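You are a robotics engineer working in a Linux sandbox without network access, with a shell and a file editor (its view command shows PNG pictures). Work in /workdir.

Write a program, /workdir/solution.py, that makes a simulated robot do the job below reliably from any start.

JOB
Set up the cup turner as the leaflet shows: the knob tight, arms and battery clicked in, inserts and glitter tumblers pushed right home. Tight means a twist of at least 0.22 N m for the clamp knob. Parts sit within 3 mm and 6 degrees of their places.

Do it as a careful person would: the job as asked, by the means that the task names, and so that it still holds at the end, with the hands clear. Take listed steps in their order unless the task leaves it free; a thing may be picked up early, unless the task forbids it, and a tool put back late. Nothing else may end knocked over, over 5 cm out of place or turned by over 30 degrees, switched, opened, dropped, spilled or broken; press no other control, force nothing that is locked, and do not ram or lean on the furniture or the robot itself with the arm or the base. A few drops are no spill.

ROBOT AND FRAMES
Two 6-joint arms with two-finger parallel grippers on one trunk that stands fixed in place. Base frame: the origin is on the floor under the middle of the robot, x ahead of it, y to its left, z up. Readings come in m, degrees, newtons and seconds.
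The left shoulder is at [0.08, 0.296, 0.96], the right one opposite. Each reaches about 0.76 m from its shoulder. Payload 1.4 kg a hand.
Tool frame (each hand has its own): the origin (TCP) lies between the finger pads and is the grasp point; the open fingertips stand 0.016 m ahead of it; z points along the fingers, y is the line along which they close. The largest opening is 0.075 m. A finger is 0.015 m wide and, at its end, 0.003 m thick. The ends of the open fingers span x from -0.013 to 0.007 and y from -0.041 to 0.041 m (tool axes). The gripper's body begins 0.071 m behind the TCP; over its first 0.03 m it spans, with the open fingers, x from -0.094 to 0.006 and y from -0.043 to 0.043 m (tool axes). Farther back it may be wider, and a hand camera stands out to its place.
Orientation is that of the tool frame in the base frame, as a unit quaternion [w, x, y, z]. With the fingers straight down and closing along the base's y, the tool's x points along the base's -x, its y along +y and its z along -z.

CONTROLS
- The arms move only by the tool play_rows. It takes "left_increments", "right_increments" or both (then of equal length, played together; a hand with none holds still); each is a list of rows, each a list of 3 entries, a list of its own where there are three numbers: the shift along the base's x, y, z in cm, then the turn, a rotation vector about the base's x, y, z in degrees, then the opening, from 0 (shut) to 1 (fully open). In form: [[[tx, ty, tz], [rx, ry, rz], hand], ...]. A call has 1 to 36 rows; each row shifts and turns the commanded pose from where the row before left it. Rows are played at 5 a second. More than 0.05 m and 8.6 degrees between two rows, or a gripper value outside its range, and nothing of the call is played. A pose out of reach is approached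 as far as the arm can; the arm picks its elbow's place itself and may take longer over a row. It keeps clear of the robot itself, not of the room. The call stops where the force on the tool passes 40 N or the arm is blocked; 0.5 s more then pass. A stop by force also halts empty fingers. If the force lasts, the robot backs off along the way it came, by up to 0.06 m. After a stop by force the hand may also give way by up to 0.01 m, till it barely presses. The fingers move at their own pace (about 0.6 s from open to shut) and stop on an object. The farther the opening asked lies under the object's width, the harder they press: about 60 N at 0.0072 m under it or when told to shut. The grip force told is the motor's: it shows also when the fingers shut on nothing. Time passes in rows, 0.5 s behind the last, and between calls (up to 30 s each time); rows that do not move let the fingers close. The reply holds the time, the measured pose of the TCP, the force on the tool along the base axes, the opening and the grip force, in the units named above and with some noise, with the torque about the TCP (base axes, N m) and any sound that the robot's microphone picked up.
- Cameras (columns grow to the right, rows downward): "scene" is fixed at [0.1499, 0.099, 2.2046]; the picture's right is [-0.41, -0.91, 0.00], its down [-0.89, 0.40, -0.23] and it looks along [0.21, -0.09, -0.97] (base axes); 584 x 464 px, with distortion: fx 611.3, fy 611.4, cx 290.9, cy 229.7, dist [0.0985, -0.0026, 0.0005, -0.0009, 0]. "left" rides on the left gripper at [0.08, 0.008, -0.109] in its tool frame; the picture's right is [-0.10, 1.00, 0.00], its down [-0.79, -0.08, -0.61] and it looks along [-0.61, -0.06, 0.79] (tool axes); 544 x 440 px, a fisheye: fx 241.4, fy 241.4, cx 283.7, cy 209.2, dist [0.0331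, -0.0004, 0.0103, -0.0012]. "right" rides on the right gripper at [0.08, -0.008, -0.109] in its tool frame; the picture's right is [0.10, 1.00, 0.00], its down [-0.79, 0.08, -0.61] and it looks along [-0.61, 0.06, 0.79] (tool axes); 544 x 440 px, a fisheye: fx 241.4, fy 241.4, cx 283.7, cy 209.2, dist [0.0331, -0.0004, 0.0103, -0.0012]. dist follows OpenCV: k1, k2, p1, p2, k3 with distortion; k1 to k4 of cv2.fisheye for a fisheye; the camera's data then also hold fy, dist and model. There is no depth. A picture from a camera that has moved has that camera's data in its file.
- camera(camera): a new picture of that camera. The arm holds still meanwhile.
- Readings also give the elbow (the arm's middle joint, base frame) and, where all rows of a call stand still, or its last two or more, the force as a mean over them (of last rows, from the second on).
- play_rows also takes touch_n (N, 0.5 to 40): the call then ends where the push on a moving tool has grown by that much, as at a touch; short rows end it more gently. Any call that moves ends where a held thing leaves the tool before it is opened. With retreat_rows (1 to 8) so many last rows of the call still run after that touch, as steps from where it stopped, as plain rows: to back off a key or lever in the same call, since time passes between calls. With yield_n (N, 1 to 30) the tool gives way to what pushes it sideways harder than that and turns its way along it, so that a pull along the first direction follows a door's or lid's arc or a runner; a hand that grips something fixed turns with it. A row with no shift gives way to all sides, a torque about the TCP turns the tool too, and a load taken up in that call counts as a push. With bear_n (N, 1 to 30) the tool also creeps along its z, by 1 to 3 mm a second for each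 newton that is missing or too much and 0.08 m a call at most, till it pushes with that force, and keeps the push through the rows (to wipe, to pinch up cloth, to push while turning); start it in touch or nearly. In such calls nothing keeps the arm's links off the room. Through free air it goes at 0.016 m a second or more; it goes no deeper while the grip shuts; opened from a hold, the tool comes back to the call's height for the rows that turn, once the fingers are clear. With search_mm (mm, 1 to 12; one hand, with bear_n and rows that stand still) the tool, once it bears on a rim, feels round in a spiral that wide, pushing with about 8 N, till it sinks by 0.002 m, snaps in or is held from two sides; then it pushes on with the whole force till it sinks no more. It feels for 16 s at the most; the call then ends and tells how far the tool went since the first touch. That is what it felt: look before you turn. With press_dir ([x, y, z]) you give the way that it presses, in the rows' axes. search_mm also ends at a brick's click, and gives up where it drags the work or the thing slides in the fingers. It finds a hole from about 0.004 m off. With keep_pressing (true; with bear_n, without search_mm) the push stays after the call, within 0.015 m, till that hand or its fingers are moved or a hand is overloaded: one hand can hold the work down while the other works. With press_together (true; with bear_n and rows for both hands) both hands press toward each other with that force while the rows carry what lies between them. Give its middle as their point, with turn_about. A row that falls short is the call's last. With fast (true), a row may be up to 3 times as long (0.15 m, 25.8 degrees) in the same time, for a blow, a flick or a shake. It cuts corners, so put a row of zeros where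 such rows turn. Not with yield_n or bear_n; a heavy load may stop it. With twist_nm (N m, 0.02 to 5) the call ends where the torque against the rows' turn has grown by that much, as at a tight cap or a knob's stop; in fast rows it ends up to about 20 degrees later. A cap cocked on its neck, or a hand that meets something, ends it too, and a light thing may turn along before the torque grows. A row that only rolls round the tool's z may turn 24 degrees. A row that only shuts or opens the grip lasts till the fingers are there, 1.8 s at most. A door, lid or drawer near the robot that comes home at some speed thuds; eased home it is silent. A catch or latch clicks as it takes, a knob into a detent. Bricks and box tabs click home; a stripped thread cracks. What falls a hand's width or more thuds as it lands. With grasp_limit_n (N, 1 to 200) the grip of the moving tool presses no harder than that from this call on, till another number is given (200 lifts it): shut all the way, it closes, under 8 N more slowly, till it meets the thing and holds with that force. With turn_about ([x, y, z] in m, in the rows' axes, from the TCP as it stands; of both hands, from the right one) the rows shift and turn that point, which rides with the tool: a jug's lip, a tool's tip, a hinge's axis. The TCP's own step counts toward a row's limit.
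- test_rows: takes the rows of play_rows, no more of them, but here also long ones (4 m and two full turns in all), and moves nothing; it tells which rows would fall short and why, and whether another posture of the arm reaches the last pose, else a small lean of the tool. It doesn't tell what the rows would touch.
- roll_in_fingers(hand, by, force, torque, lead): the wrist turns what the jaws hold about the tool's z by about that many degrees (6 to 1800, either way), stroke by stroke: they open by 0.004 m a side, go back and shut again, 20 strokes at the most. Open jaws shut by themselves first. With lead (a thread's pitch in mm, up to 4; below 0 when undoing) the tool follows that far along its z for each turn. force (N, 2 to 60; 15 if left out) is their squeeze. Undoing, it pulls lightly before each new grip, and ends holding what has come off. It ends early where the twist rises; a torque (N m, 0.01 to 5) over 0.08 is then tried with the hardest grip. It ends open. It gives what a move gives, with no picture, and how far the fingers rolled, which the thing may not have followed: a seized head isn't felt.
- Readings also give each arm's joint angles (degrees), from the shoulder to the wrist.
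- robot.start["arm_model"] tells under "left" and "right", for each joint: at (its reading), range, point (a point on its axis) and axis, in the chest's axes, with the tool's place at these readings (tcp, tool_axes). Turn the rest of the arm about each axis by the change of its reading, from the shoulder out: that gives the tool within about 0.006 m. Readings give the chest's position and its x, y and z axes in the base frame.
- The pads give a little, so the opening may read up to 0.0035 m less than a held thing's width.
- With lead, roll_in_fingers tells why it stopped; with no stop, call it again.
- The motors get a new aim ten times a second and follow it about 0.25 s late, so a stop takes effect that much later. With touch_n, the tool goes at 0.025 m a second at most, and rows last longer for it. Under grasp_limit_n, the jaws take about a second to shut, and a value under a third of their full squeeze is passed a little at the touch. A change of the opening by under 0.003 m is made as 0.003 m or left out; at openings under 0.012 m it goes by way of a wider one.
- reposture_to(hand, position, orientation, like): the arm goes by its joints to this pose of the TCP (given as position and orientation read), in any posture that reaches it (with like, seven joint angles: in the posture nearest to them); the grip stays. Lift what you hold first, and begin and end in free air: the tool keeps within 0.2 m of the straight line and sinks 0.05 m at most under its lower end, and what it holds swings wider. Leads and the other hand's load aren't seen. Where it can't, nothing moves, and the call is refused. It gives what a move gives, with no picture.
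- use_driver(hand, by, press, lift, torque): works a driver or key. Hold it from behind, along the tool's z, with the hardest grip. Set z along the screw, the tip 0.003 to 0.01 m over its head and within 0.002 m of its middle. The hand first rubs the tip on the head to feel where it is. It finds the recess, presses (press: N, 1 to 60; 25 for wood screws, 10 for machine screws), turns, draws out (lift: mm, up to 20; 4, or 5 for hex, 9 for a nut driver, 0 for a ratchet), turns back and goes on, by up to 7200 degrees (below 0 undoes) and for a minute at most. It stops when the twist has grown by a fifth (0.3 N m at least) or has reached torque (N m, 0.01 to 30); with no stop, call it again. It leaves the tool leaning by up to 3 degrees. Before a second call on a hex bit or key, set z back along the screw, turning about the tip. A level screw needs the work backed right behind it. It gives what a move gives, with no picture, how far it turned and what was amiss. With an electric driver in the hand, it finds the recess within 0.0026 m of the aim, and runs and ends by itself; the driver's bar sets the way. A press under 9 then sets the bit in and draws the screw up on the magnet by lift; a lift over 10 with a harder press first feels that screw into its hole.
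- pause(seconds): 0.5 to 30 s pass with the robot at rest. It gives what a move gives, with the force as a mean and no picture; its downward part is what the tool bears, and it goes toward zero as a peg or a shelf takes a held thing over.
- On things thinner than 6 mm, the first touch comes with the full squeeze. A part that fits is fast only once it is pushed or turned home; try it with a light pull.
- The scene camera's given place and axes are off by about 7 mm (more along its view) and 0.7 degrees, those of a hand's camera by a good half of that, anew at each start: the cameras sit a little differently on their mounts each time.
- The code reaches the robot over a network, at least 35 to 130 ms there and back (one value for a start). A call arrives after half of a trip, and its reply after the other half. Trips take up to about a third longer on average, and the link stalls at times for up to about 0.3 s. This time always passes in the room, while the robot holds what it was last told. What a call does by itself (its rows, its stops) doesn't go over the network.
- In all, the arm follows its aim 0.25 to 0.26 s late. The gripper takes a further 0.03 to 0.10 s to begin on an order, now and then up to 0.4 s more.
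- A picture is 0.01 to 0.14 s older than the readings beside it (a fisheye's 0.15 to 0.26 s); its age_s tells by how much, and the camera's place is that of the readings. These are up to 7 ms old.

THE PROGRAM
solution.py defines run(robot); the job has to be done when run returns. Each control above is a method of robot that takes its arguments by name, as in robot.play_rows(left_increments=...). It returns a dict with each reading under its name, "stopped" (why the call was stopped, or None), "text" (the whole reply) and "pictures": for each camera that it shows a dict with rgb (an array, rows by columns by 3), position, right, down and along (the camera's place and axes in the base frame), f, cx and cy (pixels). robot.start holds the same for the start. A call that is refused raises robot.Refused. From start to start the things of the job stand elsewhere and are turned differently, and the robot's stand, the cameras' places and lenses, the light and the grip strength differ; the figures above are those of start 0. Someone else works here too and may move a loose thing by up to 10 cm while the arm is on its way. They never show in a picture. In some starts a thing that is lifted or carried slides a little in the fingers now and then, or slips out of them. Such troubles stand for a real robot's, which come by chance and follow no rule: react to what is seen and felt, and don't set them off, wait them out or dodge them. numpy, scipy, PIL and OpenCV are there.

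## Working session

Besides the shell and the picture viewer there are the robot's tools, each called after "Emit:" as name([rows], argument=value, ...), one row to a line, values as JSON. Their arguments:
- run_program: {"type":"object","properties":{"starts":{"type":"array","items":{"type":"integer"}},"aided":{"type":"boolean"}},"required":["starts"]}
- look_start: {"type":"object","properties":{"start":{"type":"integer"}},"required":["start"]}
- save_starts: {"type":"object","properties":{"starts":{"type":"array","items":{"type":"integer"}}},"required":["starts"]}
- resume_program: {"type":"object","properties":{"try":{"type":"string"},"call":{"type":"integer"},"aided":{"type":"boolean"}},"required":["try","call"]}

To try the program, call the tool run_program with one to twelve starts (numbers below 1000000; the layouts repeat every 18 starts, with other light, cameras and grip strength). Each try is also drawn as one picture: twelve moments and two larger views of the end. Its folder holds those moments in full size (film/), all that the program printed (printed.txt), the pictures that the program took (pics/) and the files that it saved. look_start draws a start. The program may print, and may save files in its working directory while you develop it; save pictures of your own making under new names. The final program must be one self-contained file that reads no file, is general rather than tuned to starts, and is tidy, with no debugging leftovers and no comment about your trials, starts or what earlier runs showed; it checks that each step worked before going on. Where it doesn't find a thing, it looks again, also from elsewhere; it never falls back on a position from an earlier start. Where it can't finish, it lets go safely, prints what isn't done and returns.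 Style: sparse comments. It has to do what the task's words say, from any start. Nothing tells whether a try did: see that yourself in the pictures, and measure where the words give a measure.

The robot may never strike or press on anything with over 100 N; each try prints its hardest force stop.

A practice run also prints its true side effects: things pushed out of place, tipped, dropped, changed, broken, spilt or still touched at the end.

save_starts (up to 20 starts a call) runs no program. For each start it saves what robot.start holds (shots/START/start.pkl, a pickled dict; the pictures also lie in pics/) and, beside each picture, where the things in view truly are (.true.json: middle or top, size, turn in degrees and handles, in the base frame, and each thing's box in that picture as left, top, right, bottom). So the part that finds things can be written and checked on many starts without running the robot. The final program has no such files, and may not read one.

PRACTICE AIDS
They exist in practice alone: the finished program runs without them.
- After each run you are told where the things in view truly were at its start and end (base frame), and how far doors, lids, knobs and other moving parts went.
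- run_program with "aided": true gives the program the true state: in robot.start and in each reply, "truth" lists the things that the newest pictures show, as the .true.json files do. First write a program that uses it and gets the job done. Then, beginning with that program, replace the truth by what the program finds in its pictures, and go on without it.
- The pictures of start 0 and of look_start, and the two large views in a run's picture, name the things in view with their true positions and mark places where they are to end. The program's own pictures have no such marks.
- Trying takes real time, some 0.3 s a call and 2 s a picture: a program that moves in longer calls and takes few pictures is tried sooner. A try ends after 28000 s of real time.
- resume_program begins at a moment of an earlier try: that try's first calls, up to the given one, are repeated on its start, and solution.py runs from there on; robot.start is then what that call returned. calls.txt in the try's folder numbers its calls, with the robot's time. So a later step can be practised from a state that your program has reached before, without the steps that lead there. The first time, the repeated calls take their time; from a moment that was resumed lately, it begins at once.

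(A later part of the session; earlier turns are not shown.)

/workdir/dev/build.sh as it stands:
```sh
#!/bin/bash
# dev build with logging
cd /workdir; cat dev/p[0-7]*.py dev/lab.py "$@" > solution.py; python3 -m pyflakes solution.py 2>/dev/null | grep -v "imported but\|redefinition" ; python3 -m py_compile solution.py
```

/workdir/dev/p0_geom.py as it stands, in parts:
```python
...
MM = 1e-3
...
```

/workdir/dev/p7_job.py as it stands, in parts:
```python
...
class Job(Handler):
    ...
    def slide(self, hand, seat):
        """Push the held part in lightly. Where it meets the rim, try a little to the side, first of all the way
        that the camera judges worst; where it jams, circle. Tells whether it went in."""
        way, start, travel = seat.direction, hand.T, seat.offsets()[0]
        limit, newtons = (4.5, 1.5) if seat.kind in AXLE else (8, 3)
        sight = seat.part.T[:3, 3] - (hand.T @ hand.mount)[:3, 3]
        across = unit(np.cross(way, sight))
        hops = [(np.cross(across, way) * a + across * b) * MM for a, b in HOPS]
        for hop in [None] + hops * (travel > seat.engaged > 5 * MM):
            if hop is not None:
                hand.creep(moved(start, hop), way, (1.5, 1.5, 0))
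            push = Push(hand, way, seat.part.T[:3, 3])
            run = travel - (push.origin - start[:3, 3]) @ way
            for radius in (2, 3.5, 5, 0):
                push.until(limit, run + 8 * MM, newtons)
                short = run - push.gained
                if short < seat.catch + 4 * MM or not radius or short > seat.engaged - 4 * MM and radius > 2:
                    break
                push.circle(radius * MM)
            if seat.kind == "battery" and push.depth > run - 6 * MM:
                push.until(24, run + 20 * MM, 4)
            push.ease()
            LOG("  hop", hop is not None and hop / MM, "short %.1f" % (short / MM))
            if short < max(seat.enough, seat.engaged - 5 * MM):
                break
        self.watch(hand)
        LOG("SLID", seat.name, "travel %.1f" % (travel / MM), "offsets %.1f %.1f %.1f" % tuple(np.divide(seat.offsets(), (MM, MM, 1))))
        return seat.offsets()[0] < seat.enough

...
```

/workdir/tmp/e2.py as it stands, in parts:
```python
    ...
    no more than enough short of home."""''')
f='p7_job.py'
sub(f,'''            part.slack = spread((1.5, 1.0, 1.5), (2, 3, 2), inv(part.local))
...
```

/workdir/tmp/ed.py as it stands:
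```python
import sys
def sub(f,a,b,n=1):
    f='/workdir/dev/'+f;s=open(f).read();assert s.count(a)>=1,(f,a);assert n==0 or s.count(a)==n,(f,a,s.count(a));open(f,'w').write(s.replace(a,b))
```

```bash
cd /workdir/tmp && python3 - <<'E'
from ed import sub
sub('p7_job.py',"for hop in [None] + hops * (travel > seat.engaged > 5 * MM):","for hop in [None] + (hops if travel > seat.engaged > 5 * MM else []):")
E
cd /workdir && dev/build.sh && cat dev/lab.py && cat dev/p6a_seats.py dev/p6b_push.py; grep -nE "\] \* [a-z(]" dev/p*.py | grep -v "\[.*:.*\] \*" | head -20
```

```text
import pickle,time,sys,traceback
_f=open('log.txt','w')
np.set_printoptions(precision=1,suppress=True,linewidth=200)
class Skip(Exception):pass
class Abort(Exception):pass
_tr=[0];CAP=2600
def LOG(*a):
    print(*a,file=_f,flush=True)
    if a[0]=='TROUBLE':
        _tr[0]+=1
        if _tr[0]>=4:raise Skip()
_mount=Job.mount
def mount(self,seat):
    _tr[0]=0
    if seat.on and not self.home(seat.on):return
    try:_mount(self,seat)
    except Skip:
        LOG('SKIP',seat.name);_tr[0]=-99
        try:self.recover(seat,3)
        except Trouble as t:LOG('SKIP2',t)
    LOG('TIME',seat.name,self.world.link.last['t'])
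    if (seat.kind in('motor','bar','knob') or any(p.lost for p in self.world.parts)) and not self.home(seat):raise Trouble('dev stop')
Job.mount=mount
_check=Job.check
Job.check=lambda self:_check(self) if all(self.home(s) for s in self.seats) else None
def P6(T): return '[%s|%s]'%(' '.join('%.1f'%v for v in T[:3,3]*1e3),' '.join('%.1f'%v for v in rotvec(T)/DEG))
def describe(T):
    z=T[:3,2];return 't%d/y%d'%(np.degrees(np.arccos(-z[2])),heading(-T[:3,0]))
def render(view,parts,scene,sc=2):
    im=cv2.resize((view.smooth[...,::-1]*255).astype(np.uint8),None,fx=sc,fy=sc,interpolation=cv2.INTER_CUBIC)
    e=Edges(view,parts,scene,4)
    if e.count:
        off,w=e.match(np.zeros(e.count),1.0)
        for (u,v),ww in zip(e.uv,w/np.maximum(e.weight,1e-6)):
            cv2.circle(im,(int(((u+.5)*sc-.5)*8),int(((v+.5)*sc-.5)*8)),6,(0,255,0) if ww>0.25 else (0,0,255),-1,cv2.LINE_AA,3)
    return np.ascontiguousarray(im[::-1,::-1])
_call=Link.call;_n=[0];_t=[0]
def call(self,name,**a):
    r=_call(self,name,**a);_n[0]+=1
    if name not in('camera','test_rows'):
        h=a.get('hand') or next((k[:-11] for k in a if 'incr' in k),'left')
        o={k:(np.round(v,2).tolist() if not isinstance(v,(bool,str)) else v) for k,v in a.items() if 'incr' not in k}
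        extra={k:v for k,v in r.items() if not k.startswith(("stopped","stops so far","the left tool","the right tool")) and k not in('text','truth','pictures','t','stopped','chest position','chest axes') and not k.startswith(('left_','right_','left j','right j'))}
        if h+'_position' in r:LOG('  #%d t%.0f'%(_n[0],r['t']),name[:4],h[0],len(a.get(h+'_increments',[])),o or '',np.array(r[h+'_position'])*1e3,'F',np.array(r[h+'_ft_force']),'M',r[h+'_torque'],'w%.1f g%.0f'%(r[h+'_width']*1e3,r[h+'_grip_force']),r['stopped'] or '',extra or '')
    if name=='test_rows' and 'fall short' in r['text']:
        _t[0]+=1
        if _t[0]%20==1:LOG('  test #%d'%_n[0],r['text'][r['text'].find('(row'):][:70])
    if r.get('t',0)>CAP and name=='play_rows':raise Abort()
    if name=='camera':self.truth=r.get('truth') or []
    return r
Link.call=call
NAMES={'base':'turner base','motor':'turner motor','bar':'clamp bar','knob':'clamp knob','pan':'drip pan','arm':'turner arm','insert':'cup insert','red':'glitter tumbler','blue':'glitter tumbler','battery':'battery pack','rest':'cup rest'}
def true_base(w):
    b=[t for t in getattr(w.link,'truth',[]) if t['name']=='turner base']
    if b:return pose(b[0]['centre'])@turn(EZ,b[0]['yaw']+90)@shift(z=-59)
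def against_truth(w,p):
    c=apply(p.T,p.shape.centre);ts=[t for t in getattr(w.link,'truth',[]) if t['name']==NAMES[p.kind]]
    if not ts:return ''
    B=true_base(w)
    if B is not None and p is not w.base and norm(c-w.base.T[:3,3])<0.2:
        c=apply(inv(w.base.T),c);t=min(ts,key=lambda t:norm(apply(inv(B),t['centre'])-c));e=apply(inv(B),t['centre'])
        return 'true(base) %s err %s t%s'%(e*1e3,(c-e)*1e3,t['tilt'])
    t=min(ts,key=lambda t:norm(t['centre']-c));return 'err %s y%s t%s'%((c-t['centre'])*1e3,t['yaw'],t['tilt'])
_look=World.look
def look(self,hand,*sought):
    t0=time.process_time();before=hand.T;g=hand.held.local if hand.held else None;old={p:p.T for p in sought}
    view=_look(self,hand,*sought)
    LOG(' look #%d'%_n[0],hand.side,'q%.2f'%view.quality,'corr',P6(inv(before)@hand.T),' '.join('%s:%d/%.2f'%(p.kind,*v) for p,v in view.seen.items() if v[0]>=10),'cpu%.1f'%(time.process_time()-t0))
    for p in sought:LOG('   sought',p.kind,'q%.2f'%view.seen.get(p,(0,0))[1],'moved',P6(inv(old[p])@p.T),against_truth(self,p))
    if g is not None:LOG('   held q%.2f'%view.held_quality,'moved',P6(inv(g)@hand.held.local),against_truth(self,hand.held))
    cv2.imwrite('v%04d.jpg'%_n[0],render(view,[self.board]+self.known()+view.own[:2]+view.own[3:],self.fixtures[:2]+self.known()),[1,80])
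    return view
World.look=look
def TRUTH(w,tag):
    if 'truth' not in w.link.robot.start:return
    w.link.call('camera',camera='scene');B=true_base(w)
    if B is not None:LOG('TRUTH',tag,P6(B),'; '.join('%s %s y%.0f t%s'%(t['name'].split()[-1],(apply(inv(B),t['centre'])*1e3).round(),wrap(t['yaw']+90-heading(B[:3,0])),t['tilt']) for t in w.link.truth))
_run=run
def run(robot):
    try:_run(robot)
    except Abort:LOG('ABORT')
    except Exception:
        LOG('CRASH',traceback.format_exc());raise
    finally:LOG('END cpu %.0f calls %d'%(time.process_time(),_n[0]))

# ---------------------------------------------------------------- where the parts belong

SHAFT_Z, BAR_TOP = POCKET_FLOOR + 40, POCKET_FLOOR + 72
ARM_X = -15.2
INSERT_X = ARM_X - 2.6 - 26
TUMBLER_X = INSERT_X - 26 - 4 + 50
AXLE = ("arm", "insert", "red", "blue")


class Seat:
    """A part's place on the base and the way it goes in. It slides in over the length engaged (mm), the last
    of which (catch) it has to be screwed or snapped; on is the seat that it hangs on. It may be let go when it is
    no more than enough short of home."""

    def __init__(self, base, name, kind, at, way, engaged, catch=0.0, on=None):
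        self.base, self.name, self.kind, self.local, self.way, self.on = base, name, kind, shift(*at), way, on
        self.engaged, self.catch = engaged * MM, catch * MM
        self.enough = 7 * MM if kind == "pan" else max(self.catch + 4 * MM, self.engaged - 0.015)
        self.part, self.fast, self.presses = None, False, 0

    @property
    def T(self):
        if self.on is None:
            return self.base.T @ self.local
        return self.on.part.T @ inv(self.on.nearest(self.on.part.T)) @ inv(self.on.local) @ self.local

    @property
    def direction(self):
        return self.T[:3, :3] @ self.way

    def nearest(self, T):
        """Of the turns with which the part fits here, the one nearest to the pose T."""
        same = np.array(ALIKE.get(self.kind, [np.eye(4)]) if self.kind != "knob" else turns(EZ, 2))
        return same[(same[:, :3, :3] * (inv(self.T) @ T)[:3, :3]).sum((1, 2)).argmax()]

    def offsets(self):
        """How far the part is short of home and beside its way (m), and how far it is turned (degrees)."""
        off = inv(self.T) @ self.part.T @ inv(self.nearest(self.part.T))
        along = off[:3, 3] @ self.way
        return -along, norm(off[:3, 3] - along * self.way), norm(rotvec(off)) / DEG

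    def places(self):
        T, way = self.T, self.direction
        return [Place(T @ same, way, self.engaged + 0.012, True) for same in SYMMETRIES[self.kind]]


def seats(base):
    """The leaflet's steps 2 to 9, in order."""
    def pair(name, kinds, x, z, *entry, on=(None, None)):
        return [Seat(base, side + name, kind, (x, y, z), *entry, on=under)
                for side, kind, y, under in zip(("left ", "right "), kinds, STATIONS, on)]

    motors = pair("motor", ["motor"] * 2, BLOCK_X, POCKET_FLOOR + 31, -EZ, 14)
    bar = Seat(base, "clamp bar", "bar", (BLOCK_X, POST_Y, BAR_TOP - 5), -EZ, 8)
    knob = Seat(base, "clamp knob", "knob", (BLOCK_X, POST_Y, BAR_TOP + 10.5), -EZ, 14, 5.5)
    pans = pair("drip pan", ["pan"] * 2, PAN_X, PLATE_TOP + 8.5, -EZ, 2)
    arms = pair("arm", ["arm"] * 2, ARM_X, SHAFT_Z, EX, 17, 2.3, on=motors)
    inserts = pair("insert", ["insert"] * 2, INSERT_X, SHAFT_Z, EX, 50, on=arms)
    tumblers = pair("tumbler", ["red", "blue"], TUMBLER_X, SHAFT_Z, EX, 96, on=inserts)
    battery = Seat(base, "battery", "battery", (*DOCK, PLATE_TOP + 21), -EZ, 12, 2.5)
    return motors + [bar, knob] + pans + arms + inserts + tumblers + [battery]

# ---------------------------------------------------------------- pushing and turning

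TIPS = 0.008
TIP_SKIN = np.vstack([finger_skin(TIPS), BODY_SKIN])
TIP_CORNERS = np.array(list(itertools.product((6.3, -5.7), (6.8, -6.8), [16]))) * MM
SHANK_SKIN = TIP_SKIN[TIP_SKIN[:, 2] < 0.008]
FLEX = 0.2  # the give that the motors' readings don't show, against the give that they do


def touching(point, way, yaw, tilt, roll):
    """The tool's pose when its fingertips, going along way, meet the point with their foremost edge."""
    T = leaning(point, yaw, tilt) @ turn(EZ, roll)
    corners = TIP_CORNERS @ T[:3, :3].T
    behind = (corners @ way).max() - corners @ way
    return moved(T, -np.average(corners + np.outer(behind, way), 0, np.exp(-behind / (3 * MM))))


class Push:
    """A straight push from where the hand is. The command is bent so that the force doesn't tilt the soft wrist.
    A brace is the other hand's push that holds the work meanwhile."""

    def __init__(self, hand, way, point, brace=None):
        self.hand, self.way, self.point, self.brace = hand, way, point, brace
        self.rest, self.origin = hand.aim, hand.T[:3, 3]
        self.give = (hand.strained(hand.aim, way, point) - hand.aim)[:3, 3] @ way
        self.depth, self.force, self.going = 0.0, 0.0, 1.0

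    def aim(self, also=0):
        at = self.way * self.depth
        return self.hand.strained(moved(self.rest, at), self.way * self.force + also, self.point + at)

    def play(self, detour=(), speed=0.004):
        """Carry out the push; what the tool falls short of its depth goes into the force."""
        beside = self.brace and (self.brace.hand, self.brace.aim(-0.4 * self.force * self.way))
        aims = [moved(self.aim(), by) for by in detour] or self.hand.rows_along([self.aim()], speed)
        self.hand.play(aims, beside=beside)
        short = self.depth - (self.hand.T[:3, 3] - self.origin) @ self.way
        self.depth, self.force = self.depth - short, self.force + short / self.give

    def advance(self, step):
        """Go a step further, or push the harder if the last step gained nothing."""
        before = self.depth
        self.depth += self.going * step
        self.force += (1 - self.going) * step / self.give
        self.play()
        self.going = float(np.clip((self.depth - before) / step, 0, 1))
        LOG("    push %.1f/%.1f/%.0f" % (self.depth / MM, self.force, self.hand.load))

    def until(self, force, depth, newtons=1.5):
        """Advance, by steps of about so many newtons, up to a force, a depth or a click."""
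        while self.force < force and self.depth < depth and self.hand.load < 34 and not self.hand.link.clicked:
            self.advance(np.clip(newtons * self.give, 0.0015, 0.006))

    def circle(self, radius):
        """Run round a circle while pressing, to find a hole or to free a jam."""
        across = radius * unit(np.cross(self.way, EY))
        self.play([rot(self.way * a * DEG) @ across for a in range(0, 361, 40)] + [np.zeros(3)])
        self.going = 1.0
        LOG("    circle %.1f/%.1f" % (self.depth / MM, self.force))

    @property
    def gained(self):
        return self.depth - FLEX * self.give * max(self.force, 0)

    def ease(self, back=0.0):
        self.depth, self.force = self.gained - back, 0.0
        self.play(speed=0.008)


def best_poses(hand, options, stroke, obstacles):
    """Of the fingertip poses and their costs, those that the hand can have with these shifts, the best first."""
    poses, cost = map(np.array, zip(*options))
    shifted = [poses + pose(by) - np.eye(4) for by in stroke]
    room = np.min([hand.reaches(T) for T in shifted], 0)
    cost = np.where(room > 8, cost + 10 / np.maximum(room, 1), np.inf)
    for T in hand.shunned:
        cost += 2 * (norm(poses[:, :3, 3] - T[:3, 3], axis=1) < 0.012) * ((poses[:, :3, :3] * T[:3, :3]).sum((1, 2)) > 2.85)
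    order = np.argsort(cost)[:min(400, np.isfinite(cost).sum())]
    if len(order):
        order = order[np.min([clearance(swept(T[order], SHANK_SKIN), obstacles) for T in shifted], 0) > 3 * MM]
    return poses[order], cost[order]


def plan_press(world, seat, tail, run):
    """Poses for one hand to push on a part's tail and for the other to hold the clamp bar down, near that line."""
    way, station = seat.direction, seat.local[1, 3] / MM
    obstacles = world.fixtures + world.lying()
    beside = [part for part in obstacles if not (part.parent is world.base and part.kind in AXLE
                                                 and abs(part.local[1, 3] / MM - station) < 20)]
    holds = [(touching(apply(world.base.T, np.array((BLOCK_X + 4, POST_Y + y, BAR_TOP)) * MM), -EZ, yaw, tilt, roll),
              abs(POST_Y + y - station) / 40 + tilt / 40)
             for y in (-64, -48, -32, 32, 48, 64) for yaw in range(-90, 91, 15) for tilt in (0, 15, 30, 45) for roll in (-30, 0, 30)]
    pushes = [(touching(tail, way, heading(way) + yaw, tilt, roll), (yaw / 45) ** 2 + abs(tilt - 50) / 20 + abs(roll) / 60)
              for yaw in range(-60, 61, 15) for tilt in (38, 45, 52, 60) for roll in (-30, 0, 30)]
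    pushes = [(T, cost) for T, cost in pushes if clearance(swept([T], SHANK_SKIN), [seat.part])[0] > 0.5 * MM]
    stroke, best = (-0.016 * way, (run + 0.004) * way), (np.inf,)
    for pusher in world.hands:
        helper = world.other(pusher)
        held, hold_cost = best_poses(helper, holds, (0 * EZ, 0.025 * EZ), obstacles)
        for T, push_cost in list(zip(*best_poses(pusher, pushes, stroke, beside)))[:10 * bool(len(held))]:
            ends = [moved(T, by) for by in stroke]
            bulk = [part for end in ends for part in gripper_parts(end, TIPS) + [new_part("wrist", end)]]
            room = np.minimum(clearance(swept(held, TIP_SKIN), bulk, 0.05), apart(helper.balls(held), pusher.balls(ends[1])))
            cost = push_cost + np.where(room > 0.022, hold_cost - 20 * room, np.inf)
            if cost.min() < best[0]:
                best = cost.min(), pusher, T, held[cost.argmin()]
    if np.isinf(best[0]):
        raise Trouble("there is no way to push the %s home" % seat.name)
    return best[1:]


def plan_top_press(world, part, top):
    """The hand and its pose to press down on a part with the fingertips."""
    options = [(touching(top, -EZ, yaw, tilt, 0), tilt / 20) for yaw in range(-90, 91, 15) for tilt in (0, 10, 20, 30, 40)]
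    found = [(cost, k, T) for k, hand in enumerate(world.hands)
             for T, cost in zip(*best_poses(hand, options, (-0.004 * EZ, 0.03 * EZ), world.fixtures + world.lying([part])))]
    if not found:
        raise Trouble("there is no way to press on the " + part.kind)
    _, k, T = min(found, key=lambda option: option[0])
    return world.hands[k], T


def stroke(axis, grasp, first, last, sink=0.0):
    """The tool's poses as it turns the grasp about the axis, sinking on the way."""
    shares = np.linspace(0, 1, int(abs(last - first) / 6) + 2)
    return np.array([axis @ shift(z=-sink * s) @ turn(EZ, first + s * (last - first)) @ grasp for s in shares])


def plan_turning(world, axis):
    """A hand, a grasp across the knob's flats and the angle through which it can be turned clockwise."""
    options = []
    for hand, yaw, tilt, span in itertools.product(world.hands, range(30, 360, 60), range(-40, 41, 10), (120, 60)):
        grasp = leaning((0, 0, 0), yaw, tilt) @ shift(z=-PAD_AHEAD)
        tools = stroke(axis, grasp, 0, -span)
        if np.abs(np.diff(hand.linkage.inverse(tools), axis=0)).max() < 20 * DEG:
            options.append((awkwardness(hand, tools, 0.03).max() + abs(tilt) / 30 + 2 * (span == 60), len(options), hand, grasp, span))
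    for cost, _, hand, grasp, span in sorted(options):
        points = swept(stroke(axis, grasp, 0, -span), np.vstack([finger_skin(0.045), BODY_SKIN]))
        if np.isfinite(cost) and clearance(points, world.fixtures + [p for p in world.lying() if p.kind != "knob"]).min() > 3 * MM:
            return hand, grasp, span
    raise Trouble("there is no way to turn the knob")
dev/p0_geom.py:183:        solid.points = np.vstack([solid.points, (ends[k] + radii[k] * ring) * MM])
dev/p0_geom.py:205:        self.owner = np.concatenate([[k] * len(s.planes) for k, s in enumerate(solids)])
dev/p0_geom.py:225:                    p, q = a + radii[0] * side, b + radii[1] * side
dev/p1_models.py:52:        edges = [(a[i], b[i]) for i in (0, 1, 3)] + [(a[0], a[1]), (a[0], a[3])] * (k == 0)
dev/p1_models.py:126:    return points[pick], normals[k[pick]] * areas.sum() * len(bare) / len(k) / count, materials[k[pick]]
dev/p3_hand.py:38:        self.wrist = self.points[5] + self.axes[5] * ((self.points[4] - self.points[5]) @ self.axes[5])
dev/p3_hand.py:73:        upper, lower, reach = (v - A[1] * (v @ A[1])[..., None] for v in (P[2] - P[1], P[3] - P[2], reach))
dev/p3_hand.py:136:        self.cover = self.cover * np.outer(fade, fade) + np.diag(np.r_[np.zeros(24), self.LOCAL ** 2] * (1 - fade ** 2))
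dev/p3_hand.py:196:        aims = list(aims) + [aims[-1] if len(aims) else self.aim] * rest
dev/p3_hand.py:329:        return gripper_parts(self.T, self.width) + [new_part("wrist", self.T)] + [self.held] * bool(self.held)
dev/p4a_world.py:169:            for height in np.r_[[0, 0.82] * int(near), np.arange(0.85, 1.07, 0.03)]:
dev/p4c_find.py:114:        height = np.maximum(eye[2] + cast([part], eye, rays)[0] * rays[:, 2], 0)
dev/p4c_find.py:164:        total = cv2.GaussianBlur(total, (0, 0), np.sqrt(size[1] * size[2]) / 5 / (2 * relief.STEP))
dev/p4c_find.py:201:            steps = np.r_[np.zeros((1, dims)), np.eye(dims), -np.eye(dims)] * scale
dev/p5_grasp.py:91:        obstacles, itself = self.world.fixtures + self.world.lying([part]), [new_part(part.kind, place.T)] * (part is not hand.held)
dev/p6c_base.py:35:        for angle in [yaw] + [yaw - 360 * np.sign(yaw)] * int(abs(yaw) > 150):
dev/p7_job.py:78:                planned = [move.place] * (not move.place.final)
dev/p7_job.py:277:                free += [hand.twist] * (not wary)
dev/p7_job.py:345:        seat.part.T = moved(seat.part.T, seat.direction * seat.offsets()[0] * seat.fast)
```

Emit:
run_program(starts=[216,224], aided=true)

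```text
start 216: the program ran to its end; ended at 395 s after 236 calls; force stops 0; side effects: none; picture: runs/032_start216/film.png
truly, at the start (base frame, m): turner base middle [0.526, 0.105, 0.807], turned -88.0 degrees; turner motor middle [0.586, 0.292, 0.779], turned -88.0 degrees; drip pan middle [0.43, 0.482, 0.756], turned -107.0 degrees; cup insert middle [0.417, 0.38, 0.778], turned -88.0 degrees; glitter tumbler middle [0.544, -0.172, 0.783], turned -88.0 degrees; turner motor middle [0.581, -0.062, 0.779], turned 2.0 degrees; drip pan middle [0.641, -0.32, 0.754], turned -104.0 degrees; cup insert middle [0.433, -0.176, 0.778], turned -88.0 degrees; glitter tumbler middle [0.528, 0.383, 0.783], turned -88.0 degrees; clamp bar middle [0.347, 0.13, 0.753], turned -100.0 degrees; turner arm middle [0.433, 0.275, 0.76], turned -88.0 degrees; turner arm middle [0.443, -0.069, 0.76], turned -88.0 degrees; clamp knob middle [0.314, -0.011, 0.755], turned 86.0 degrees; battery pack middle [0.668, -0.13, 0.763], turned -9.0 degrees; cup rest middle [0.483, 0.382, 0.753], turned -88.0 degrees; work board middle [0.511, 0.105, 0.744], turned -88.0 degrees
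truly, at the end (base frame, m): turner base middle [0.432, 0.098, 0.807], turned -87.0 degrees; turner motor middle [0.482, 0.168, 0.811], turned -87.0 degrees; drip pan middle [0.43, 0.482, 0.756], turned -107.0 degrees; cup insert middle [0.417, 0.38, 0.778], turned -88.0 degrees; glitter tumbler middle [0.544, -0.172, 0.783], turned -88.0 degrees; turner motor middle [0.487, 0.072, 0.811], turned -87.0 degrees; drip pan middle [0.641, -0.32, 0.754], turned -104.0 degrees; cup insert middle [0.433, -0.176, 0.778], turned -88.0 degrees; glitter tumbler middle [0.528, 0.383, 0.783], turned -88.0 degrees; clamp bar middle [0.456, -0.256, 0.753], turned -179.0 degrees; turner arm middle [0.433, 0.275, 0.76], turned -88.0 degrees; turner arm middle [0.443, -0.069, 0.76], turned -88.0 degrees; clamp knob middle [0.314, -0.011, 0.755], turned 86.0 degrees; battery pack middle [0.668, -0.13, 0.763], turned -19.0 degrees; cup rest middle [0.483, 0.382, 0.753], turned -88.0 degrees; cup rest middle [0.499, -0.174, 0.753], turned -88.0 degrees
right motor: the right motor didn't go in
clamp bar: there is no way to take the bar
clamp bar: there is no way to take the bar
clamp bar: there is no way to take the bar
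clamp bar: there is no way to take the bar
Stopped: dev stop
Not done: clamp bar, clamp knob, left drip pan, right drip pan, left arm, right arm, left insert, right insert, left tumbler, right tumbler, battery

start 224: the program ran to its end; ended at 1446 s after 930 calls; force stops 0; side effects: turner cup2 on the floor; turner arm1 is still touched; turner arm1 does not stay where it was left; picture: runs/032_start224/film.png
truly, at the start (base frame, m): turner base middle [0.426, 0.065, 0.807], turned -91.0 degrees; turner motor middle [0.494, 0.249, 0.779], turned -91.0 degrees; drip pan middle [0.344, 0.483, 0.756], turned 9.0 degrees; cup insert middle [0.329, 0.344, 0.778], turned -91.0 degrees; glitter tumbler middle [0.432, -0.214, 0.783], turned -91.0 degrees; turner motor middle [0.474, -0.105, 0.779], turned -1.0 degrees; drip pan middle [0.254, -0.297, 0.756], turned -84.0 degrees; cup insert middle [0.321, -0.212, 0.778], turned -91.0 degrees; glitter tumbler middle [0.44, 0.342, 0.783], turned -91.0 degrees; clamp bar middle [0.281, 0.111, 0.753], turned -91.0 degrees; turner arm middle [0.341, 0.238, 0.76], turned -91.0 degrees; turner arm middle [0.336, -0.106, 0.76], turned -91.0 degrees; clamp knob middle [0.22, -0.065, 0.754], turned -126.0 degrees; battery pack middle [0.551, -0.125, 0.763], turned 16.0 degrees; cup rest middle [0.395, 0.343, 0.753], turned -91.0 degrees; work board middle [0.411, 0.065, 0.744], turned -91.0 degrees
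truly, at the end (base frame, m): turner base middle [0.552, 0.228, 0.81], turned -50.0 degrees; turner motor middle [0.549, 0.314, 0.815], turned -50.0 degrees; drip pan middle [0.482, 0.259, 0.783], turned -50.0 degrees; cup insert middle [0.326, 0.343, 0.778], turned -90.0 degrees; glitter tumbler middle [0.432, -0.214, 0.783], turned -91.0 degrees; turner motor middle [0.611, 0.241, 0.809], turned -50.0 degrees; drip pan middle [0.544, 0.186, 0.777], turned 130.0 degrees; cup insert middle [0.321, -0.212, 0.778], turned -91.0 degrees; clamp bar middle [0.589, 0.283, 0.848], turned 130.0 degrees; turner arm middle [0.484, 0.268, 0.818], turned -57.0 degrees; turner arm middle [0.336, -0.106, 0.76], turned -91.0 degrees; clamp knob middle [0.591, 0.283, 0.863], turned 40.0 degrees; battery pack middle [0.551, -0.125, 0.763], turned 33.0 degrees; cup rest middle [0.394, 0.343, 0.753], turned -90.0 degrees; work board middle [0.411, 0.065, 0.744], turned -91.0 degrees; cup rest middle [0.387, -0.213, 0.753], turned -91.0 degrees
left arm: the base is nowhere to be seen
left arm: the base is nowhere to be seen
left arm: the base is nowhere to be seen
left arm: the base is nowhere to be seen
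Stopped: dev stop
the left hand was held up on its way
Not done: left arm, right arm, left insert, right insert, left tumbler, right tumbler, battery
```

```bash
cd /workdir && python3 dev/show.py 32_216 0 9999 -1 | cut -c1-220; echo; python3 dev/show.py 32_224 0 9999 -1 | cut -c1-220
```

```text
25 SURVEY base 1.53 rest 0.86 rest 0.83 red 1.21 blue 1.35 insert 1.40 insert 1.38 pan 1.41 pan 1.27 motor 1.46 motor 1.36 battery 0.91 bar 1.51 arm 1.39 arm 1.35 knob 0.99
51 DRAG left t30/y1 13 [-80.0 -10.0 0.0|0.1 -0.1 0.0]
71 DRAGGED [-80.1 -5.8 -0.9|0.1 -0.2 1.0]
84 CORNER [1 1 0] 60
 hop False short 2.0
109 SLID left motor travel 4.3 offsets 1.4 0.4 0.3
112 SITS left motor 0.82 offsets 0.0 0.5 0.3 True False
112 HOME left motor
112 TIME left motor 179.3
151 CORNER [ 1 -1 0] 60
 hop False short 12.4
177 SLID right motor travel 12.4 offsets 14.5 5.6 0.9
178 TROUBLE right motor the right motor didn't go in
185 CORNER [ 1 -1 0] 60
 hop False short 1.0
213 SLID right motor travel 6.1 offsets 0.7 0.2 0.8
216 SITS right motor 0.56 offsets 1.2 0.2 1.3 True False
216 HOME right motor
216 TIME right motor 326.9
216 TROUBLE clamp bar there is no way to take the bar
221 TROUBLE clamp bar there is no way to take the bar
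225 TROUBLE clamp bar there is no way to take the bar
229 TROUBLE clamp bar there is no way to take the bar
229 SKIP clamp bar
233 TIME clamp bar 387.6
235 TRUTH end [432.0 98.0 748.0|0.0 0.0 3.0] base [ 0. -0. 59.] y0 t0; motor [54. 67. 63.] y0 t90; pan [ 18. 384. 8.] y-20 t0; insert [ -0. 282. 30.] y-1 t90; tumbler [ 98. -275. 35.] y-1 t90; motor [ 54. -29. 63.] y0 t9
235 END cpu 170 calls 236

25 SURVEY base 1.50 rest 0.91 rest 0.84 red 1.32 blue 1.24 insert 1.40 insert 1.33 pan 1.41 pan 1.31 motor 1.47 motor 1.37 battery 1.51 bar 1.44 arm 1.46 arm 1.39 knob 1.09
40 CORNER [1 1 0] 60
 hop False short 0.3
67 SLID left motor travel 5.2 offsets 0.5 0.3 0.8
70 SITS left motor 0.62 offsets 0.8 1.1 0.6 True False
70 HOME left motor
70 TIME left motor 121.3
85 CORNER [-1 1 0] 60
 hop False short 1.7
110 SLID right motor travel 4.0 offsets 0.9 0.7 0.4
113 SITS right motor 0.57 offsets 0.4 0.8 0.4 True False
113 HOME right motor
113 TIME right motor 179.5
 hop False short 7.5
 hop [0.3 2.7 0. ] short 0.3
158 SLID clamp bar travel 10.3 offsets 0.3 1.5 0.9
161 SITS clamp bar 0.88 offsets 0.6 0.6 0.4 True False
161 HOME clamp bar
161 TIME clamp bar 246.3
 hop False short 8.2
222 SLID clamp knob travel 15.9 offsets 6.5 0.6 0.5
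225 SITS clamp knob 0.60 offsets 6.3 0.4 0.8 True False
225 TURN left t19/y0 60
 #424 t734 play l 10 {'twist_nm': 0.2} [488.1 87.4 874. ] F [ 4.6 -2.4 1.3] w28.8 g53 stopped in row 10 (left hand): the torque grew by the amount asked
441 SITS clamp knob 0.73 offsets -1.2 0.2 0.6 True True
441 HOME clamp knob
441 TIME clamp knob 754.4
 hop False short 1.1
475 SLID left drip pan travel 4.3 offsets 1.7 0.6 1.1
478 SITS left drip pan 0.58 offsets 1.6 1.0 0.6 True False
478 HOME left drip pan
478 TIME left drip pan 801.0
 hop False short -0.7
514 SLID right drip pan travel 3.8 offsets 0.8 0.6 0.8
517 SITS right drip pan 0.58 offsets -0.8 0.9 1.0 True False
517 HOME right drip pan
517 TIME right drip pan 854.5
 hop False short 4.4
554 SLID left arm travel 18.2 offsets 4.6 0.7 0.5
557 SITS left arm 0.64 offsets 6.3 0.8 1.0 False False
643 TROUBLE left arm the base is nowhere to be seen
714 TROUBLE left arm the base is nowhere to be seen
785 TROUBLE left arm the base is nowhere to be seen
856 TROUBLE left arm the base is nowhere to be seen
856 SKIP left arm
927 SKIP2 the base is nowhere to be seen
927 TIME left arm 1439.9
929 TRUTH end [552.0 228.0 751.0|0.0 0.0 40.0] base [ 0. 0. 59.] y0 t5; motor [53. 68. 64.] y0 t87; pan [-34. 69. 32.] y0 t5; insert [-99. 233. 27.] y-40 t90; tumbler [-376. -261. 32.] y-41 t90; motor [ 54. -28. 58.] y0 
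929 END cpu 348 calls 930
```

View /workdir/runs/032_start224/film.png

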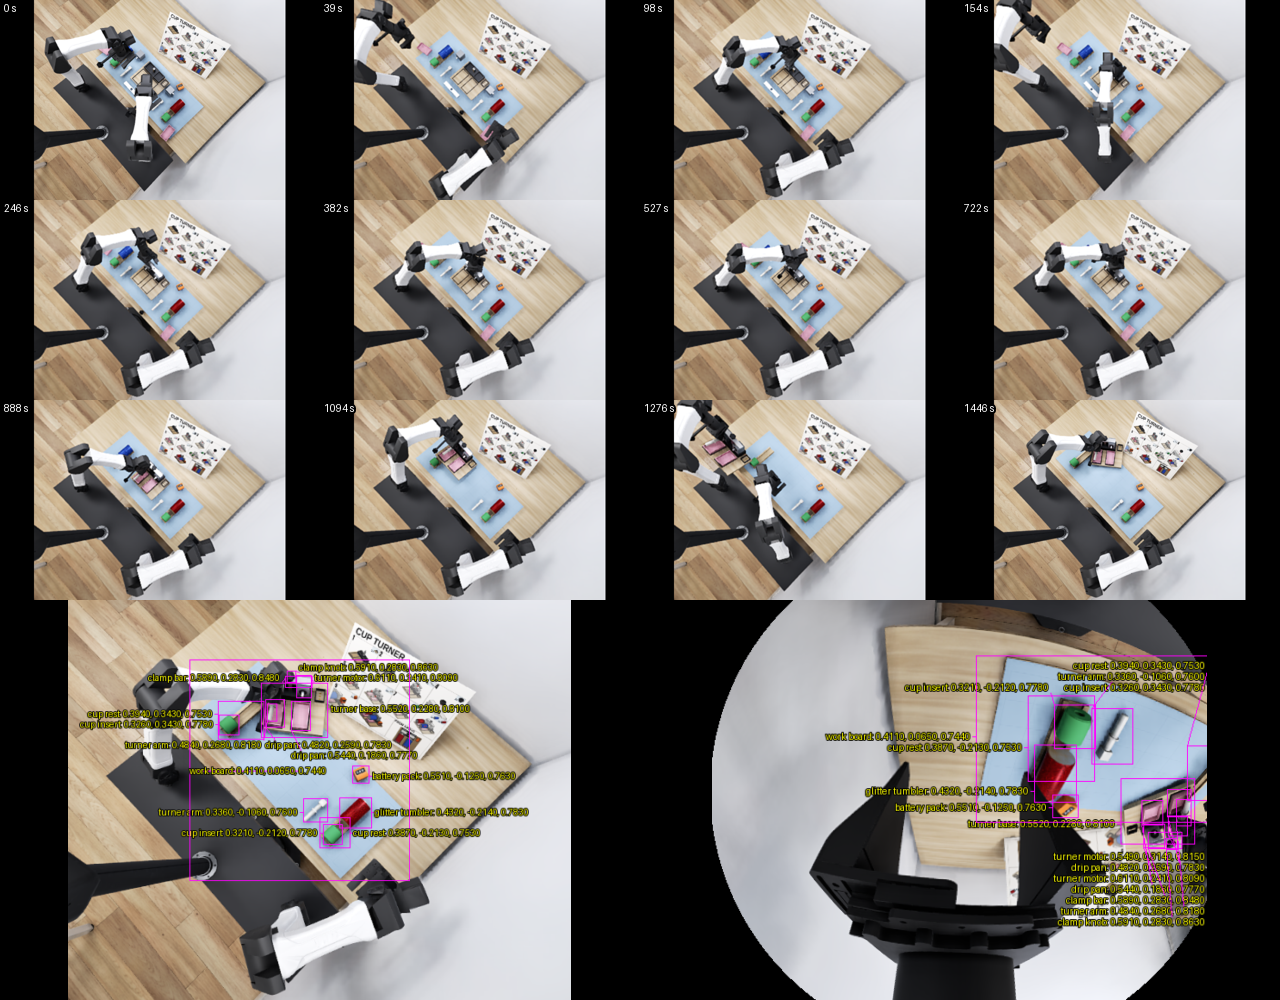

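```bash
cd /workdir && cat dev/p5_grasp.py; python3 dev/show.py 32_216 25 50 0 | cut -c1-200 | grep -v "^ #"
```

```text
# ---------------------------------------------------------------- grasps

PAD_AHEAD = 10.0
HOVER = 0.05


def round_pinches(places, width, step=15):
    return [((x, 0, 0), T[:3, 1], width, cost) for x, cost in places for T in turns(EX, step, 180)]


# Point between the pads, closing axis, width (mm) and how little it is liked.
PINCHES = {
    "base": [((BLOCK_X, POST_Y, 80), axis, 14, 0) for axis in (EX, EY)],
    "motor": [((0, 0, 12), EY, 46, 0), ((0, 0, 22), EY, 46, 0.5), ((0, 0, 24), EX, 49.6, 1.0), ((0, 0, -12), EX, 49.6, 2),
              ((0, 0, -12), EY, 46, 2), ((0, 0, 0), EZ, 62, 2)],
    "bar": [((0, y, z), EX, 27.4, abs(y) / 40 + (z - 4) / 3) for y in (-50, -25, 0, 25, 50) for z in (4, 6)],
    "knob": [((0, 0, z), T[:3, 0], 29.4, cost) for z, cost in ((4, 0), (0, 2)) for T in turns(EZ, 60, 180)]
    + [((0, 0, 5), T[:3, 1], 33.5, 1.5) for T in turns(EZ, 60, 180)],
    "pan": [((x, 0, 4.5), EY, 58, abs(x) / 50) for x in (-25, 0, 25)]
    + [((x, 0, 6), EX, 2, 2.5) for x in (-51, 51)] + [((x, 0, -2), EY, 58, 3) for x in (-30, 0, 30)],
    "arm": [((39, 0, 0), axis, 24, 0) for axis in (EY, EZ)] + round_pinches([(15, 1.5)], 15.8) + round_pinches([(-25, 4)], 15.8, 30),
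    "insert": round_pinches([(-6, 0)], 50),
    **{kind: round_pinches([(-15, 0)], 56.2) + round_pinches([(-38, 3), (10, 3), (35, 5)], 56.2, 30) for kind in ("red", "blue")},
    "battery": [((0, 0, 9), EY, 30, 0), ((0, -4, 7), EX, 44, 0.3), ((0, -4, 0), EZ, 42, 0.6),
                ((0, 4, 7), EX, 44, 0.6), ((0, 4, 0), EZ, 42, 0.8), ((0, 0, -6), EY, 30, 1)],
}
SYMMETRIES = {"motor": [np.eye(4)], "bar": turns(EZ, 180), "knob": turns(EZ, 15), "pan": turns(EZ, 180),
              "arm": turns(EX, 90), "insert": [A @ B for A in turns(EZ, 180) for B in turns(EX, 15)],
              "red": turns(EX, 15), "blue": turns(EX, 15), "battery": [np.eye(4)]}
# The sides that a part can be put down on, and how little each is liked.
STANCES = {"motor": {0: 0, 1: 1, 2: 1, 3: 1, 5: 1}, "bar": {0: 0}, "pan": {0: 0, 3: 4, 5: 1}, "knob": {0: 0, 3: 0.3, 5: 1},
           "arm": {0: 0}, "battery": {0: 0, 1: 0.3, 2: 0, 3: 0.3, 4: 0.3, 5: 1}, "insert": {4: 0}, "red": {4: 0}, "blue": {4: 0}}


class Grasps:
    """All the ways to take one kind of part: the tool's poses in the part's frame."""

    def __init__(self, kind):
        found = []
        for point, axis, width, cost in PINCHES[kind]:
            first = unit(np.cross(axis, EX if abs(axis[0]) < 0.01 else EZ))
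            for y in (axis, -axis):
                start = pose(np.array(point) * MM, np.c_[np.cross(y, first), y, first])
                found += [(start @ T @ shift(z=-PAD_AHEAD), width * MM, cost) for T in turns(EY, 10)]
        T, width, cost = map(np.array, zip(*found))
        free = clearance(swept(T, BODY_SKIN), [new_part(kind, np.eye(4))]) > 6 * MM
        self.T, self.width, self.cost = T[free], width[free], cost[free] / 2
        hands = [np.vstack([finger_skin(w + 6 * MM), BODY_SKIN]) for w in self.width]
        hull = ConvexHull(hands[0]).vertices
        self.outline = np.array([apply(T, points[hull]) for T, points in zip(self.T, hands)])


def awkwardness(hand, tools, lift=HOVER, least=5):
    """How awkward each of these poses is for the hand; inf where it can't be had."""
    tilt = np.arccos(np.clip(-tools[:, 2, 2], -1, 1)) / DEG
    cost = np.full(len(tools), np.inf)
    k = np.nonzero(tilt < 66)[0]
    tools = tools[k]
    room = np.minimum(hand.reaches(tools), hand.reaches(tools + pose(lift * EZ) - np.eye(4)) + 3)
    awkward = ((tilt[k] - 20) / 40) ** 2 + 8 / np.maximum(room, 1) + 2 * tools[:, 2, 1] ** 2
    for T in hand.shunned:
        awkward += 4 * (norm(tools[:, :3, 3] - T[:3, 3], axis=1) < 0.04) * ((tools[:, :3, :3] * T[:3, :3]).sum((1, 2)) > 2.85)
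    cost[k] = np.where(room > least, awkward, np.inf)
    return cost


class Place:
    """A pose for a part, and the straight way that it is moved to get there."""

    def __init__(self, T, way=-EZ, run=0.0, final=False, floor=TABLE_LEVEL, cost=0.0):
        self.T, self.way, self.run, self.final, self.floor, self.cost = T, way, run, final, floor, cost


class Move:
    """One lift of a part: the hand, its grasp, where it goes, the room beside the fingers, and how far they draw it in."""

    def __init__(self, hand, grasp, width, place, room, aside=0.0):
        self.hand, self.grasp, self.width, self.place, self.room, self.aside = hand, grasp, width, place, room, aside


class Planner:
    LIFT_COST = 5.0

    def __init__(self, world):
        self.world = world
        self.grasps = {kind: Grasps(kind) for kind in PINCHES}

    def finger_room(self, hand, part, place, grasp, width, gaps=(8, 5, 3), spare=2.5 * MM):
        """How far (m) the fingers can open to each side there, or 0 if the hand doesn't fit."""
        obstacles, itself = self.world.fixtures + self.world.lying([part]), [new_part(part.kind, place.T)] * (part is not hand.held)
        tool = place.T @ grasp
        poses = [moved(tool, EZ * h) for h in (0, 0.015, 0.03, HOVER)]
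        poses += [moved(tool, -place.way * s) for s in np.arange(place.run, 0, -0.015)]
        if clearance(swept(poses, BODY_SKIN), obstacles).min() < spare + 4.5 * MM or hand.reaches(poses[-1]) < -3:
            return 0
        for side in np.array(gaps) * MM:
            fingers = swept(poses, finger_skin(min(width + 2 * side, FULL_WIDTH)))
            least = min(clearance(fingers, obstacles[:2]).min() + 1.3 * MM, clearance(fingers, obstacles[2:]).min())
            if least > spare and clearance(fingers[:4], itself).min() > 0:
                return side
        return 0

    def spots(self, part, keep_out, count):
        """Free places on the board or the table, far from other things and from each other."""
        grid = np.array([(x, y, 0) for x in range(-165, 136, 20) for y in range(-480, 481, 20)]) * MM
        inside = np.array(BOARD_SIZE) * MM / 2 - np.abs(grid[:, :2])
        grid[inside.min(1) < 0, 2] = -BOARD_THICKNESS * MM
        grid = apply(self.world.board.T, grid)
        others = np.vstack([apply(p.T, SKINS[p.kind]) for p in self.world.lying([part]) + keep_out])
        room = np.minimum(cKDTree(others[:, :2]).query(grid[:, :2])[0], np.abs(inside.min(1)) + 0.012)
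        merit = np.minimum(room, 0.07) - 0.02 * (inside.min(1) < 0) - 0.1 * np.abs(grid[:, 0] - 0.36) - 0.03 * np.abs(grid[:, 1])
        found = []
        for k in np.argsort(-merit):
            if room[k] > 0.028 and len(found) < count and all(norm(grid[k] - p) > 0.22 / count ** 0.5 for p in found):
                found.append(grid[k])
        return found

    def stops(self, part, keep_out=(), final=False, count=10):
        """Places where the part could be put down."""
        stances = [(max(twins(part.kind, SIDES[k]), key=lambda T: T[2, :3] @ part.T[2, :3]), cost) for k, cost in STANCES[part.kind].items()]
        stances = [(moved(S, -apply(S, FOOTING[part.kind])[:, 2].min() * EZ), cost) for S, cost in stances]
        poses, costs = map(np.array, zip(*[(pose(p) @ Y @ S, cost) for p in self.spots(part, list(keep_out), count)
                                           for Y in turns(EZ, 15) for S, cost in stances]))
        points = swept(poses, SKINS[part.kind][::3])
        free = clearance(points, self.world.lying([part]) + list(keep_out) + self.world.fixtures[2:]) > 0.014
        local = apply(inv(self.world.board.T), points)
        inside = (np.array(BOARD_SIZE) * MM / 2 - np.abs(local[..., :2])).min(-1)
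        off = local[..., 2].min(1) < -4 * MM
        good = free & np.where(off, inside.max(1) < -6 * MM, inside.min(1) > -4 * MM) & (local[..., 0].min(1) > -0.195)
        return [Place(poses[k], final=final, floor=points[k, :, 2].min(), cost=costs[k] + 0.4 * off[k]) for k in np.nonzero(good)[0]]

    def chain(self, part, places, lifts, aside):
        """The cheapest series of at most that many lifts from where the part lies to a final place."""
        grasps, hands = self.grasps[part.kind], self.world.hands
        places = [Place(moved(part.T, aside * EX))] + places
        cost = np.array([np.hstack([awkwardness(hand, place.T @ grasps.T) + grasps.cost + place.cost for hand in hands])
                         for place in places])
        cost[np.tile([(grasps.outline @ place.T[2, :3]).min(1) + place.T[2, 3] < place.floor + MM for place in places], 2)] = np.inf
        if aside:
            across = (np.abs((part.T @ grasps.T)[:, 0, 1]) > 0.9) & (grasps.width + 2 * aside < FULL_WIDTH - 8 * MM)
            cost[0, ~np.tile(across, 2)] = np.inf
        final = np.array([place.final for place in places])
        rooms, n = {}, len(grasps.T)
        for _ in range(2500):
            to_go, choices = np.where(final, 0.0, np.inf), []
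            for _ in range(lifts):
                arrive = cost + to_go[:, None]
                total = cost + arrive[1:].min(0) + self.LIFT_COST
                choices.append((total.argmin(1), arrive[1:].argmin(0) + 1))
                to_go = np.where(final, 0.0, total.min(1))
            if np.isinf(to_go[0]):
                break
            here, moves, known = 0, [], len(rooms)
            for best, target in reversed(choices):
                g, there = best[here], target[best[here]]
                hand, grasp, width = hands[g // n], grasps.T[g % n], grasps.width[g % n]
                for end in {here, there} - {end for end in (here, there) if (end, g) in rooms}:
                    gaps = [aside / MM + 4] if aside and not end else (8, 5, 3)
                    rooms[end, g] = self.finger_room(hand, part, places[end], grasp, width, gaps)
                    cost[end, g] += 0.3 * max(0.008 / rooms[end, g] - 1, 0) if rooms[end, g] else np.inf
                moves.append(Move(hand, grasp, width, places[there], rooms[here, g], aside))
                here = there
                if final[here]:
                    break
            if known == len(rooms):
                return to_go[0], moves
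        return np.inf, []

    def next_move(self, part, goals):
        """The first lift on the way to a goal. A part too near the robot is drawn away from it by the closing fingers."""
        cost, moves = self.chain(part, goals, 1, 0)
        for bound, count, aside in ((2 * self.LIFT_COST + 2, 10, 0), (100, 45, 0), (100, 20, 0.018)):
            if cost > bound:
                cost, moves = self.chain(part, goals + self.stops(part, count=count), 4, aside)
        if not moves:
            raise Trouble("there is no way to take the " + part.kind)
        LOG("PLAN", part.kind, "%.1f" % cost, [(m.hand.side, describe(m.place.T @ m.grasp), P6(m.grasp), m.room, m.aside) for m in moves])
        return moves[0]

    def onward(self, hand, *choices):
        """Where to take the held part, as it lies in the fingers: the easiest place of the first choice that
        has one, or else a place to put it down."""
        part = hand.held
        grasp = inv(part.local)
        for places in itertools.chain((choice() for choice in choices), (self.stops(part, count=n) for n in (10, 45))):
            tools = np.array([place.T @ grasp for place in places]).reshape(-1, 4, 4)
            costs = awkwardness(hand, tools, 0.02, 0) + [place.cost for place in places]
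            for spare, k in itertools.product((2 * MM, -0.5 * MM), np.argsort(costs)[:min(30, np.isfinite(costs).sum())]):
                room = self.finger_room(hand, part, places[k], grasp, hand.width, (8, 5, 3, 2), spare)
                if room:
                    return places[k], room
        raise Trouble("there is nowhere to put the " + part.kind)
25 SURVEY base 1.53 rest 0.86 rest 0.83 red 1.21 blue 1.35 insert 1.40 insert 1.38 pan 1.41 pan 1.27 motor 1.46 motor 1.36 battery 0.91 bar 1.51 arm 1.39 arm 1.35 knob 0.99
25 PLAN bar 5.7 [('right', 't10/y0', '[0.0 -1.7 13.8|-122.0 122.0 10.7]', (0.008), 0)]
38 GRIP bar 27.4 of 27.4 [-0.1 -2.0 -0.0|0.3 -0.1 -0.1]
40 PUT bar [-65.0 -360.0 5.0|-0.0 -0.0 -91.5] t9/y0
```

```bash
cd /workdir && python3 dev/show.py 32_216 113 180 1 | cut -c1-200
```

```text
 look #117 right q0.65 corr [0.1 -0.9 -0.2|-0.1 -0.1 -0.1]
 sought motor q0.55 moved [1.0 0.3 0.1|-0.6 -0.3 -0.1] err [ 9.7 -3.2 -0.3] y2.0 t90
 relocate motor 1 stayed 1.45 found 1.46 [-0.1 0.2 0.2|0.4 0.2 -0.3]
 look #121 right q0.60 corr [-0.4 -1.3 -0.0|0.0 -0.0 0.1] motor:125/0.44
 sought motor q0.44 moved [0.6 0.8 -0.2|-0.1 0.4 0.7] err [ 9. -2.6 -0.3] y2.0 t90
125 GRIP motor 49.7 of 49.6 [-0.1 -0.0 -0.1|-0.0 -0.2 0.3]
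 look #127 right q0.66 corr [1.2 0.2 0.9|-0.0 0.1 -0.1]
 held q0.55 moved [-0.0 -0.6 0.6|-0.8 0.1 -0.1] err [ 9.5 -2.4 0.2] y2.0 t89
127 PUT motor [55.0 -180.0 31.0|0.0 0.0 73.5] t29/y-14
 look #130 right q0.58 corr [0.1 0.1 -0.3|-0.1 0.0 -0.0]
 held q0.44 moved [0.0 0.2 -0.2|0.3 -0.0 0.1] err [10.3 -2.6 0.3] y-14.0 t90
 look #138 right q0.63 corr [-0.7 -0.5 -0.2|0.0 -0.0 0.1]
 sought motor q0.58 moved [-1.4 1.1 -0.5|-0.2 -0.3 -0.4] err [10. -2.7 -0.5] y-15.0 t90
 relocate motor 1 stayed 1.48 found 1.41 [-0.1 -0.0 0.3|-0.1 0.2 -0.4]
138 PLAN motor 5.9 [('right', 't40/y2', '[-6.4 0.0 19.7|0.0 140.0 0.0]', (0.008), 0)]
 look #141 right q0.62 corr [-0.5 -0.2 -0.9|-0.1 0.3 -0.0]
 sought motor q0.71 moved [-0.3 -0.5 0.2|0.0 0.4 0.1] err [10.3 -3.1 -0.3] y-15.0 t90
 relocate motor 1 stayed 1.64 found 1.68 [-0.3 -0.1 0.3|-0.0 -0.0 -0.1]
 look #145 right q0.61 corr [0.3 -0.3 0.2|0.0 -0.0 0.0]
 sought motor q0.64 moved [-0.5 -0.1 0.0|-0.3 0.2 -0.4] err [10.2 -3.5 -0.2] y-15.0 t90
149 GRIP motor 45.5 of 46.0 [0.9 0.3 0.0|-0.4 0.4 0.2]
 look #151 right q0.61 corr [1.1 -0.3 0.0|-0.1 0.1 0.1]
 held q0.65 moved [1.2 0.1 1.0|0.2 -0.7 0.2] err [ 9. -1.8 0.8] y-15.0 t89
151 CORNER [ 1 -1 0] 60
 look #154 right q0.62 corr [0.6 -0.2 -0.3|-0.0 0.2 -0.3]
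 sought base q0.67 moved [-0.5 2.1 -0.2|-0.0 0.0 -0.3] err [ 8.8 -1. 0.9] y-87.0 t0
 held q0.71 moved [-0.3 -0.1 -0.2|-0.1 0.4 -0.1] true(base) [ 50.3 -34.7 121. ] err [0.3 0.1 0.9] t83
 look #156 right q0.61 corr [-0.4 -0.5 -0.1|0.1 -0.1 0.1]
 sought base q0.64 moved [-0.3 0.4 -0.0|-0.0 0.0 -0.0] err [ 8.5 -0.6 0.8] y-87.0 t0
 held q0.73 moved [0.1 0.1 -0.1|0.0 0.2 0.1] true(base) [ 51.3 -33.7 99. ] err [ 1.3 -0. 0.6] t83
 look #160 right q0.60 corr [-0.2 -0.4 -0.1|0.1 -0.0 0.0]
 sought base q0.62 moved [-0.0 0.6 -0.0|0.0 0.0 -0.0] err [8.4 0. 0.8] y-87.0 t0
 held q0.73 moved [-0.0 -0.0 0.0|-0.0 -0.0 -0.0] true(base) [ 54.5 -29.9 92. ] err [ 0.1 -0.1 0.2] t84
164 LINED right motor [-0.5 -0.1 0.6|0.1 0.2 -0.0] t33/y-1
 stage (6, 2, 5) [2.5 -1.1 14.4|6.2 6.2 0.0]
 stage (6, -6, 5) [5.7 -3.9 14.2|7.2 6.8 0.3]
 stage (3, -6, 5) [4.5 -2.6 14.0|4.6 3.7 0.3]
 stage (0, -5, 6) [3.2 -0.4 12.9|0.9 0.5 0.2]
 stage (0, -2.5, 8) [3.1 0.1 12.2|0.6 0.1 0.1]
 stage (0, 0, 9) [2.3 1.5 12.4|0.4 -0.3 0.1]
   push 1.1/2.4/15 1.7/5.1/14 2.5/7.7/17 3.7/10.0/21 O3.7/10.0
 hop False short 12.4
 look #177 right q0.62 corr [-0.5 1.2 -1.4|-0.2 -0.1 -0.1]
 sought base q0.64 moved [0.8 -0.6 -0.2|0.0 0.0 -0.0] err [ 9.2 -1.6 0.6] y-87.0 t0
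 held q0.60 moved [-0.4 0.1 0.1|0.1 0.7 0.0] true(base) [ 56.8 -24. 77. ] err [0.4 0. 0.4] t90
177 SLID right motor travel 12.4 offsets 14.5 5.6 0.9
178 TROUBLE right motor the right motor didn't go in
```

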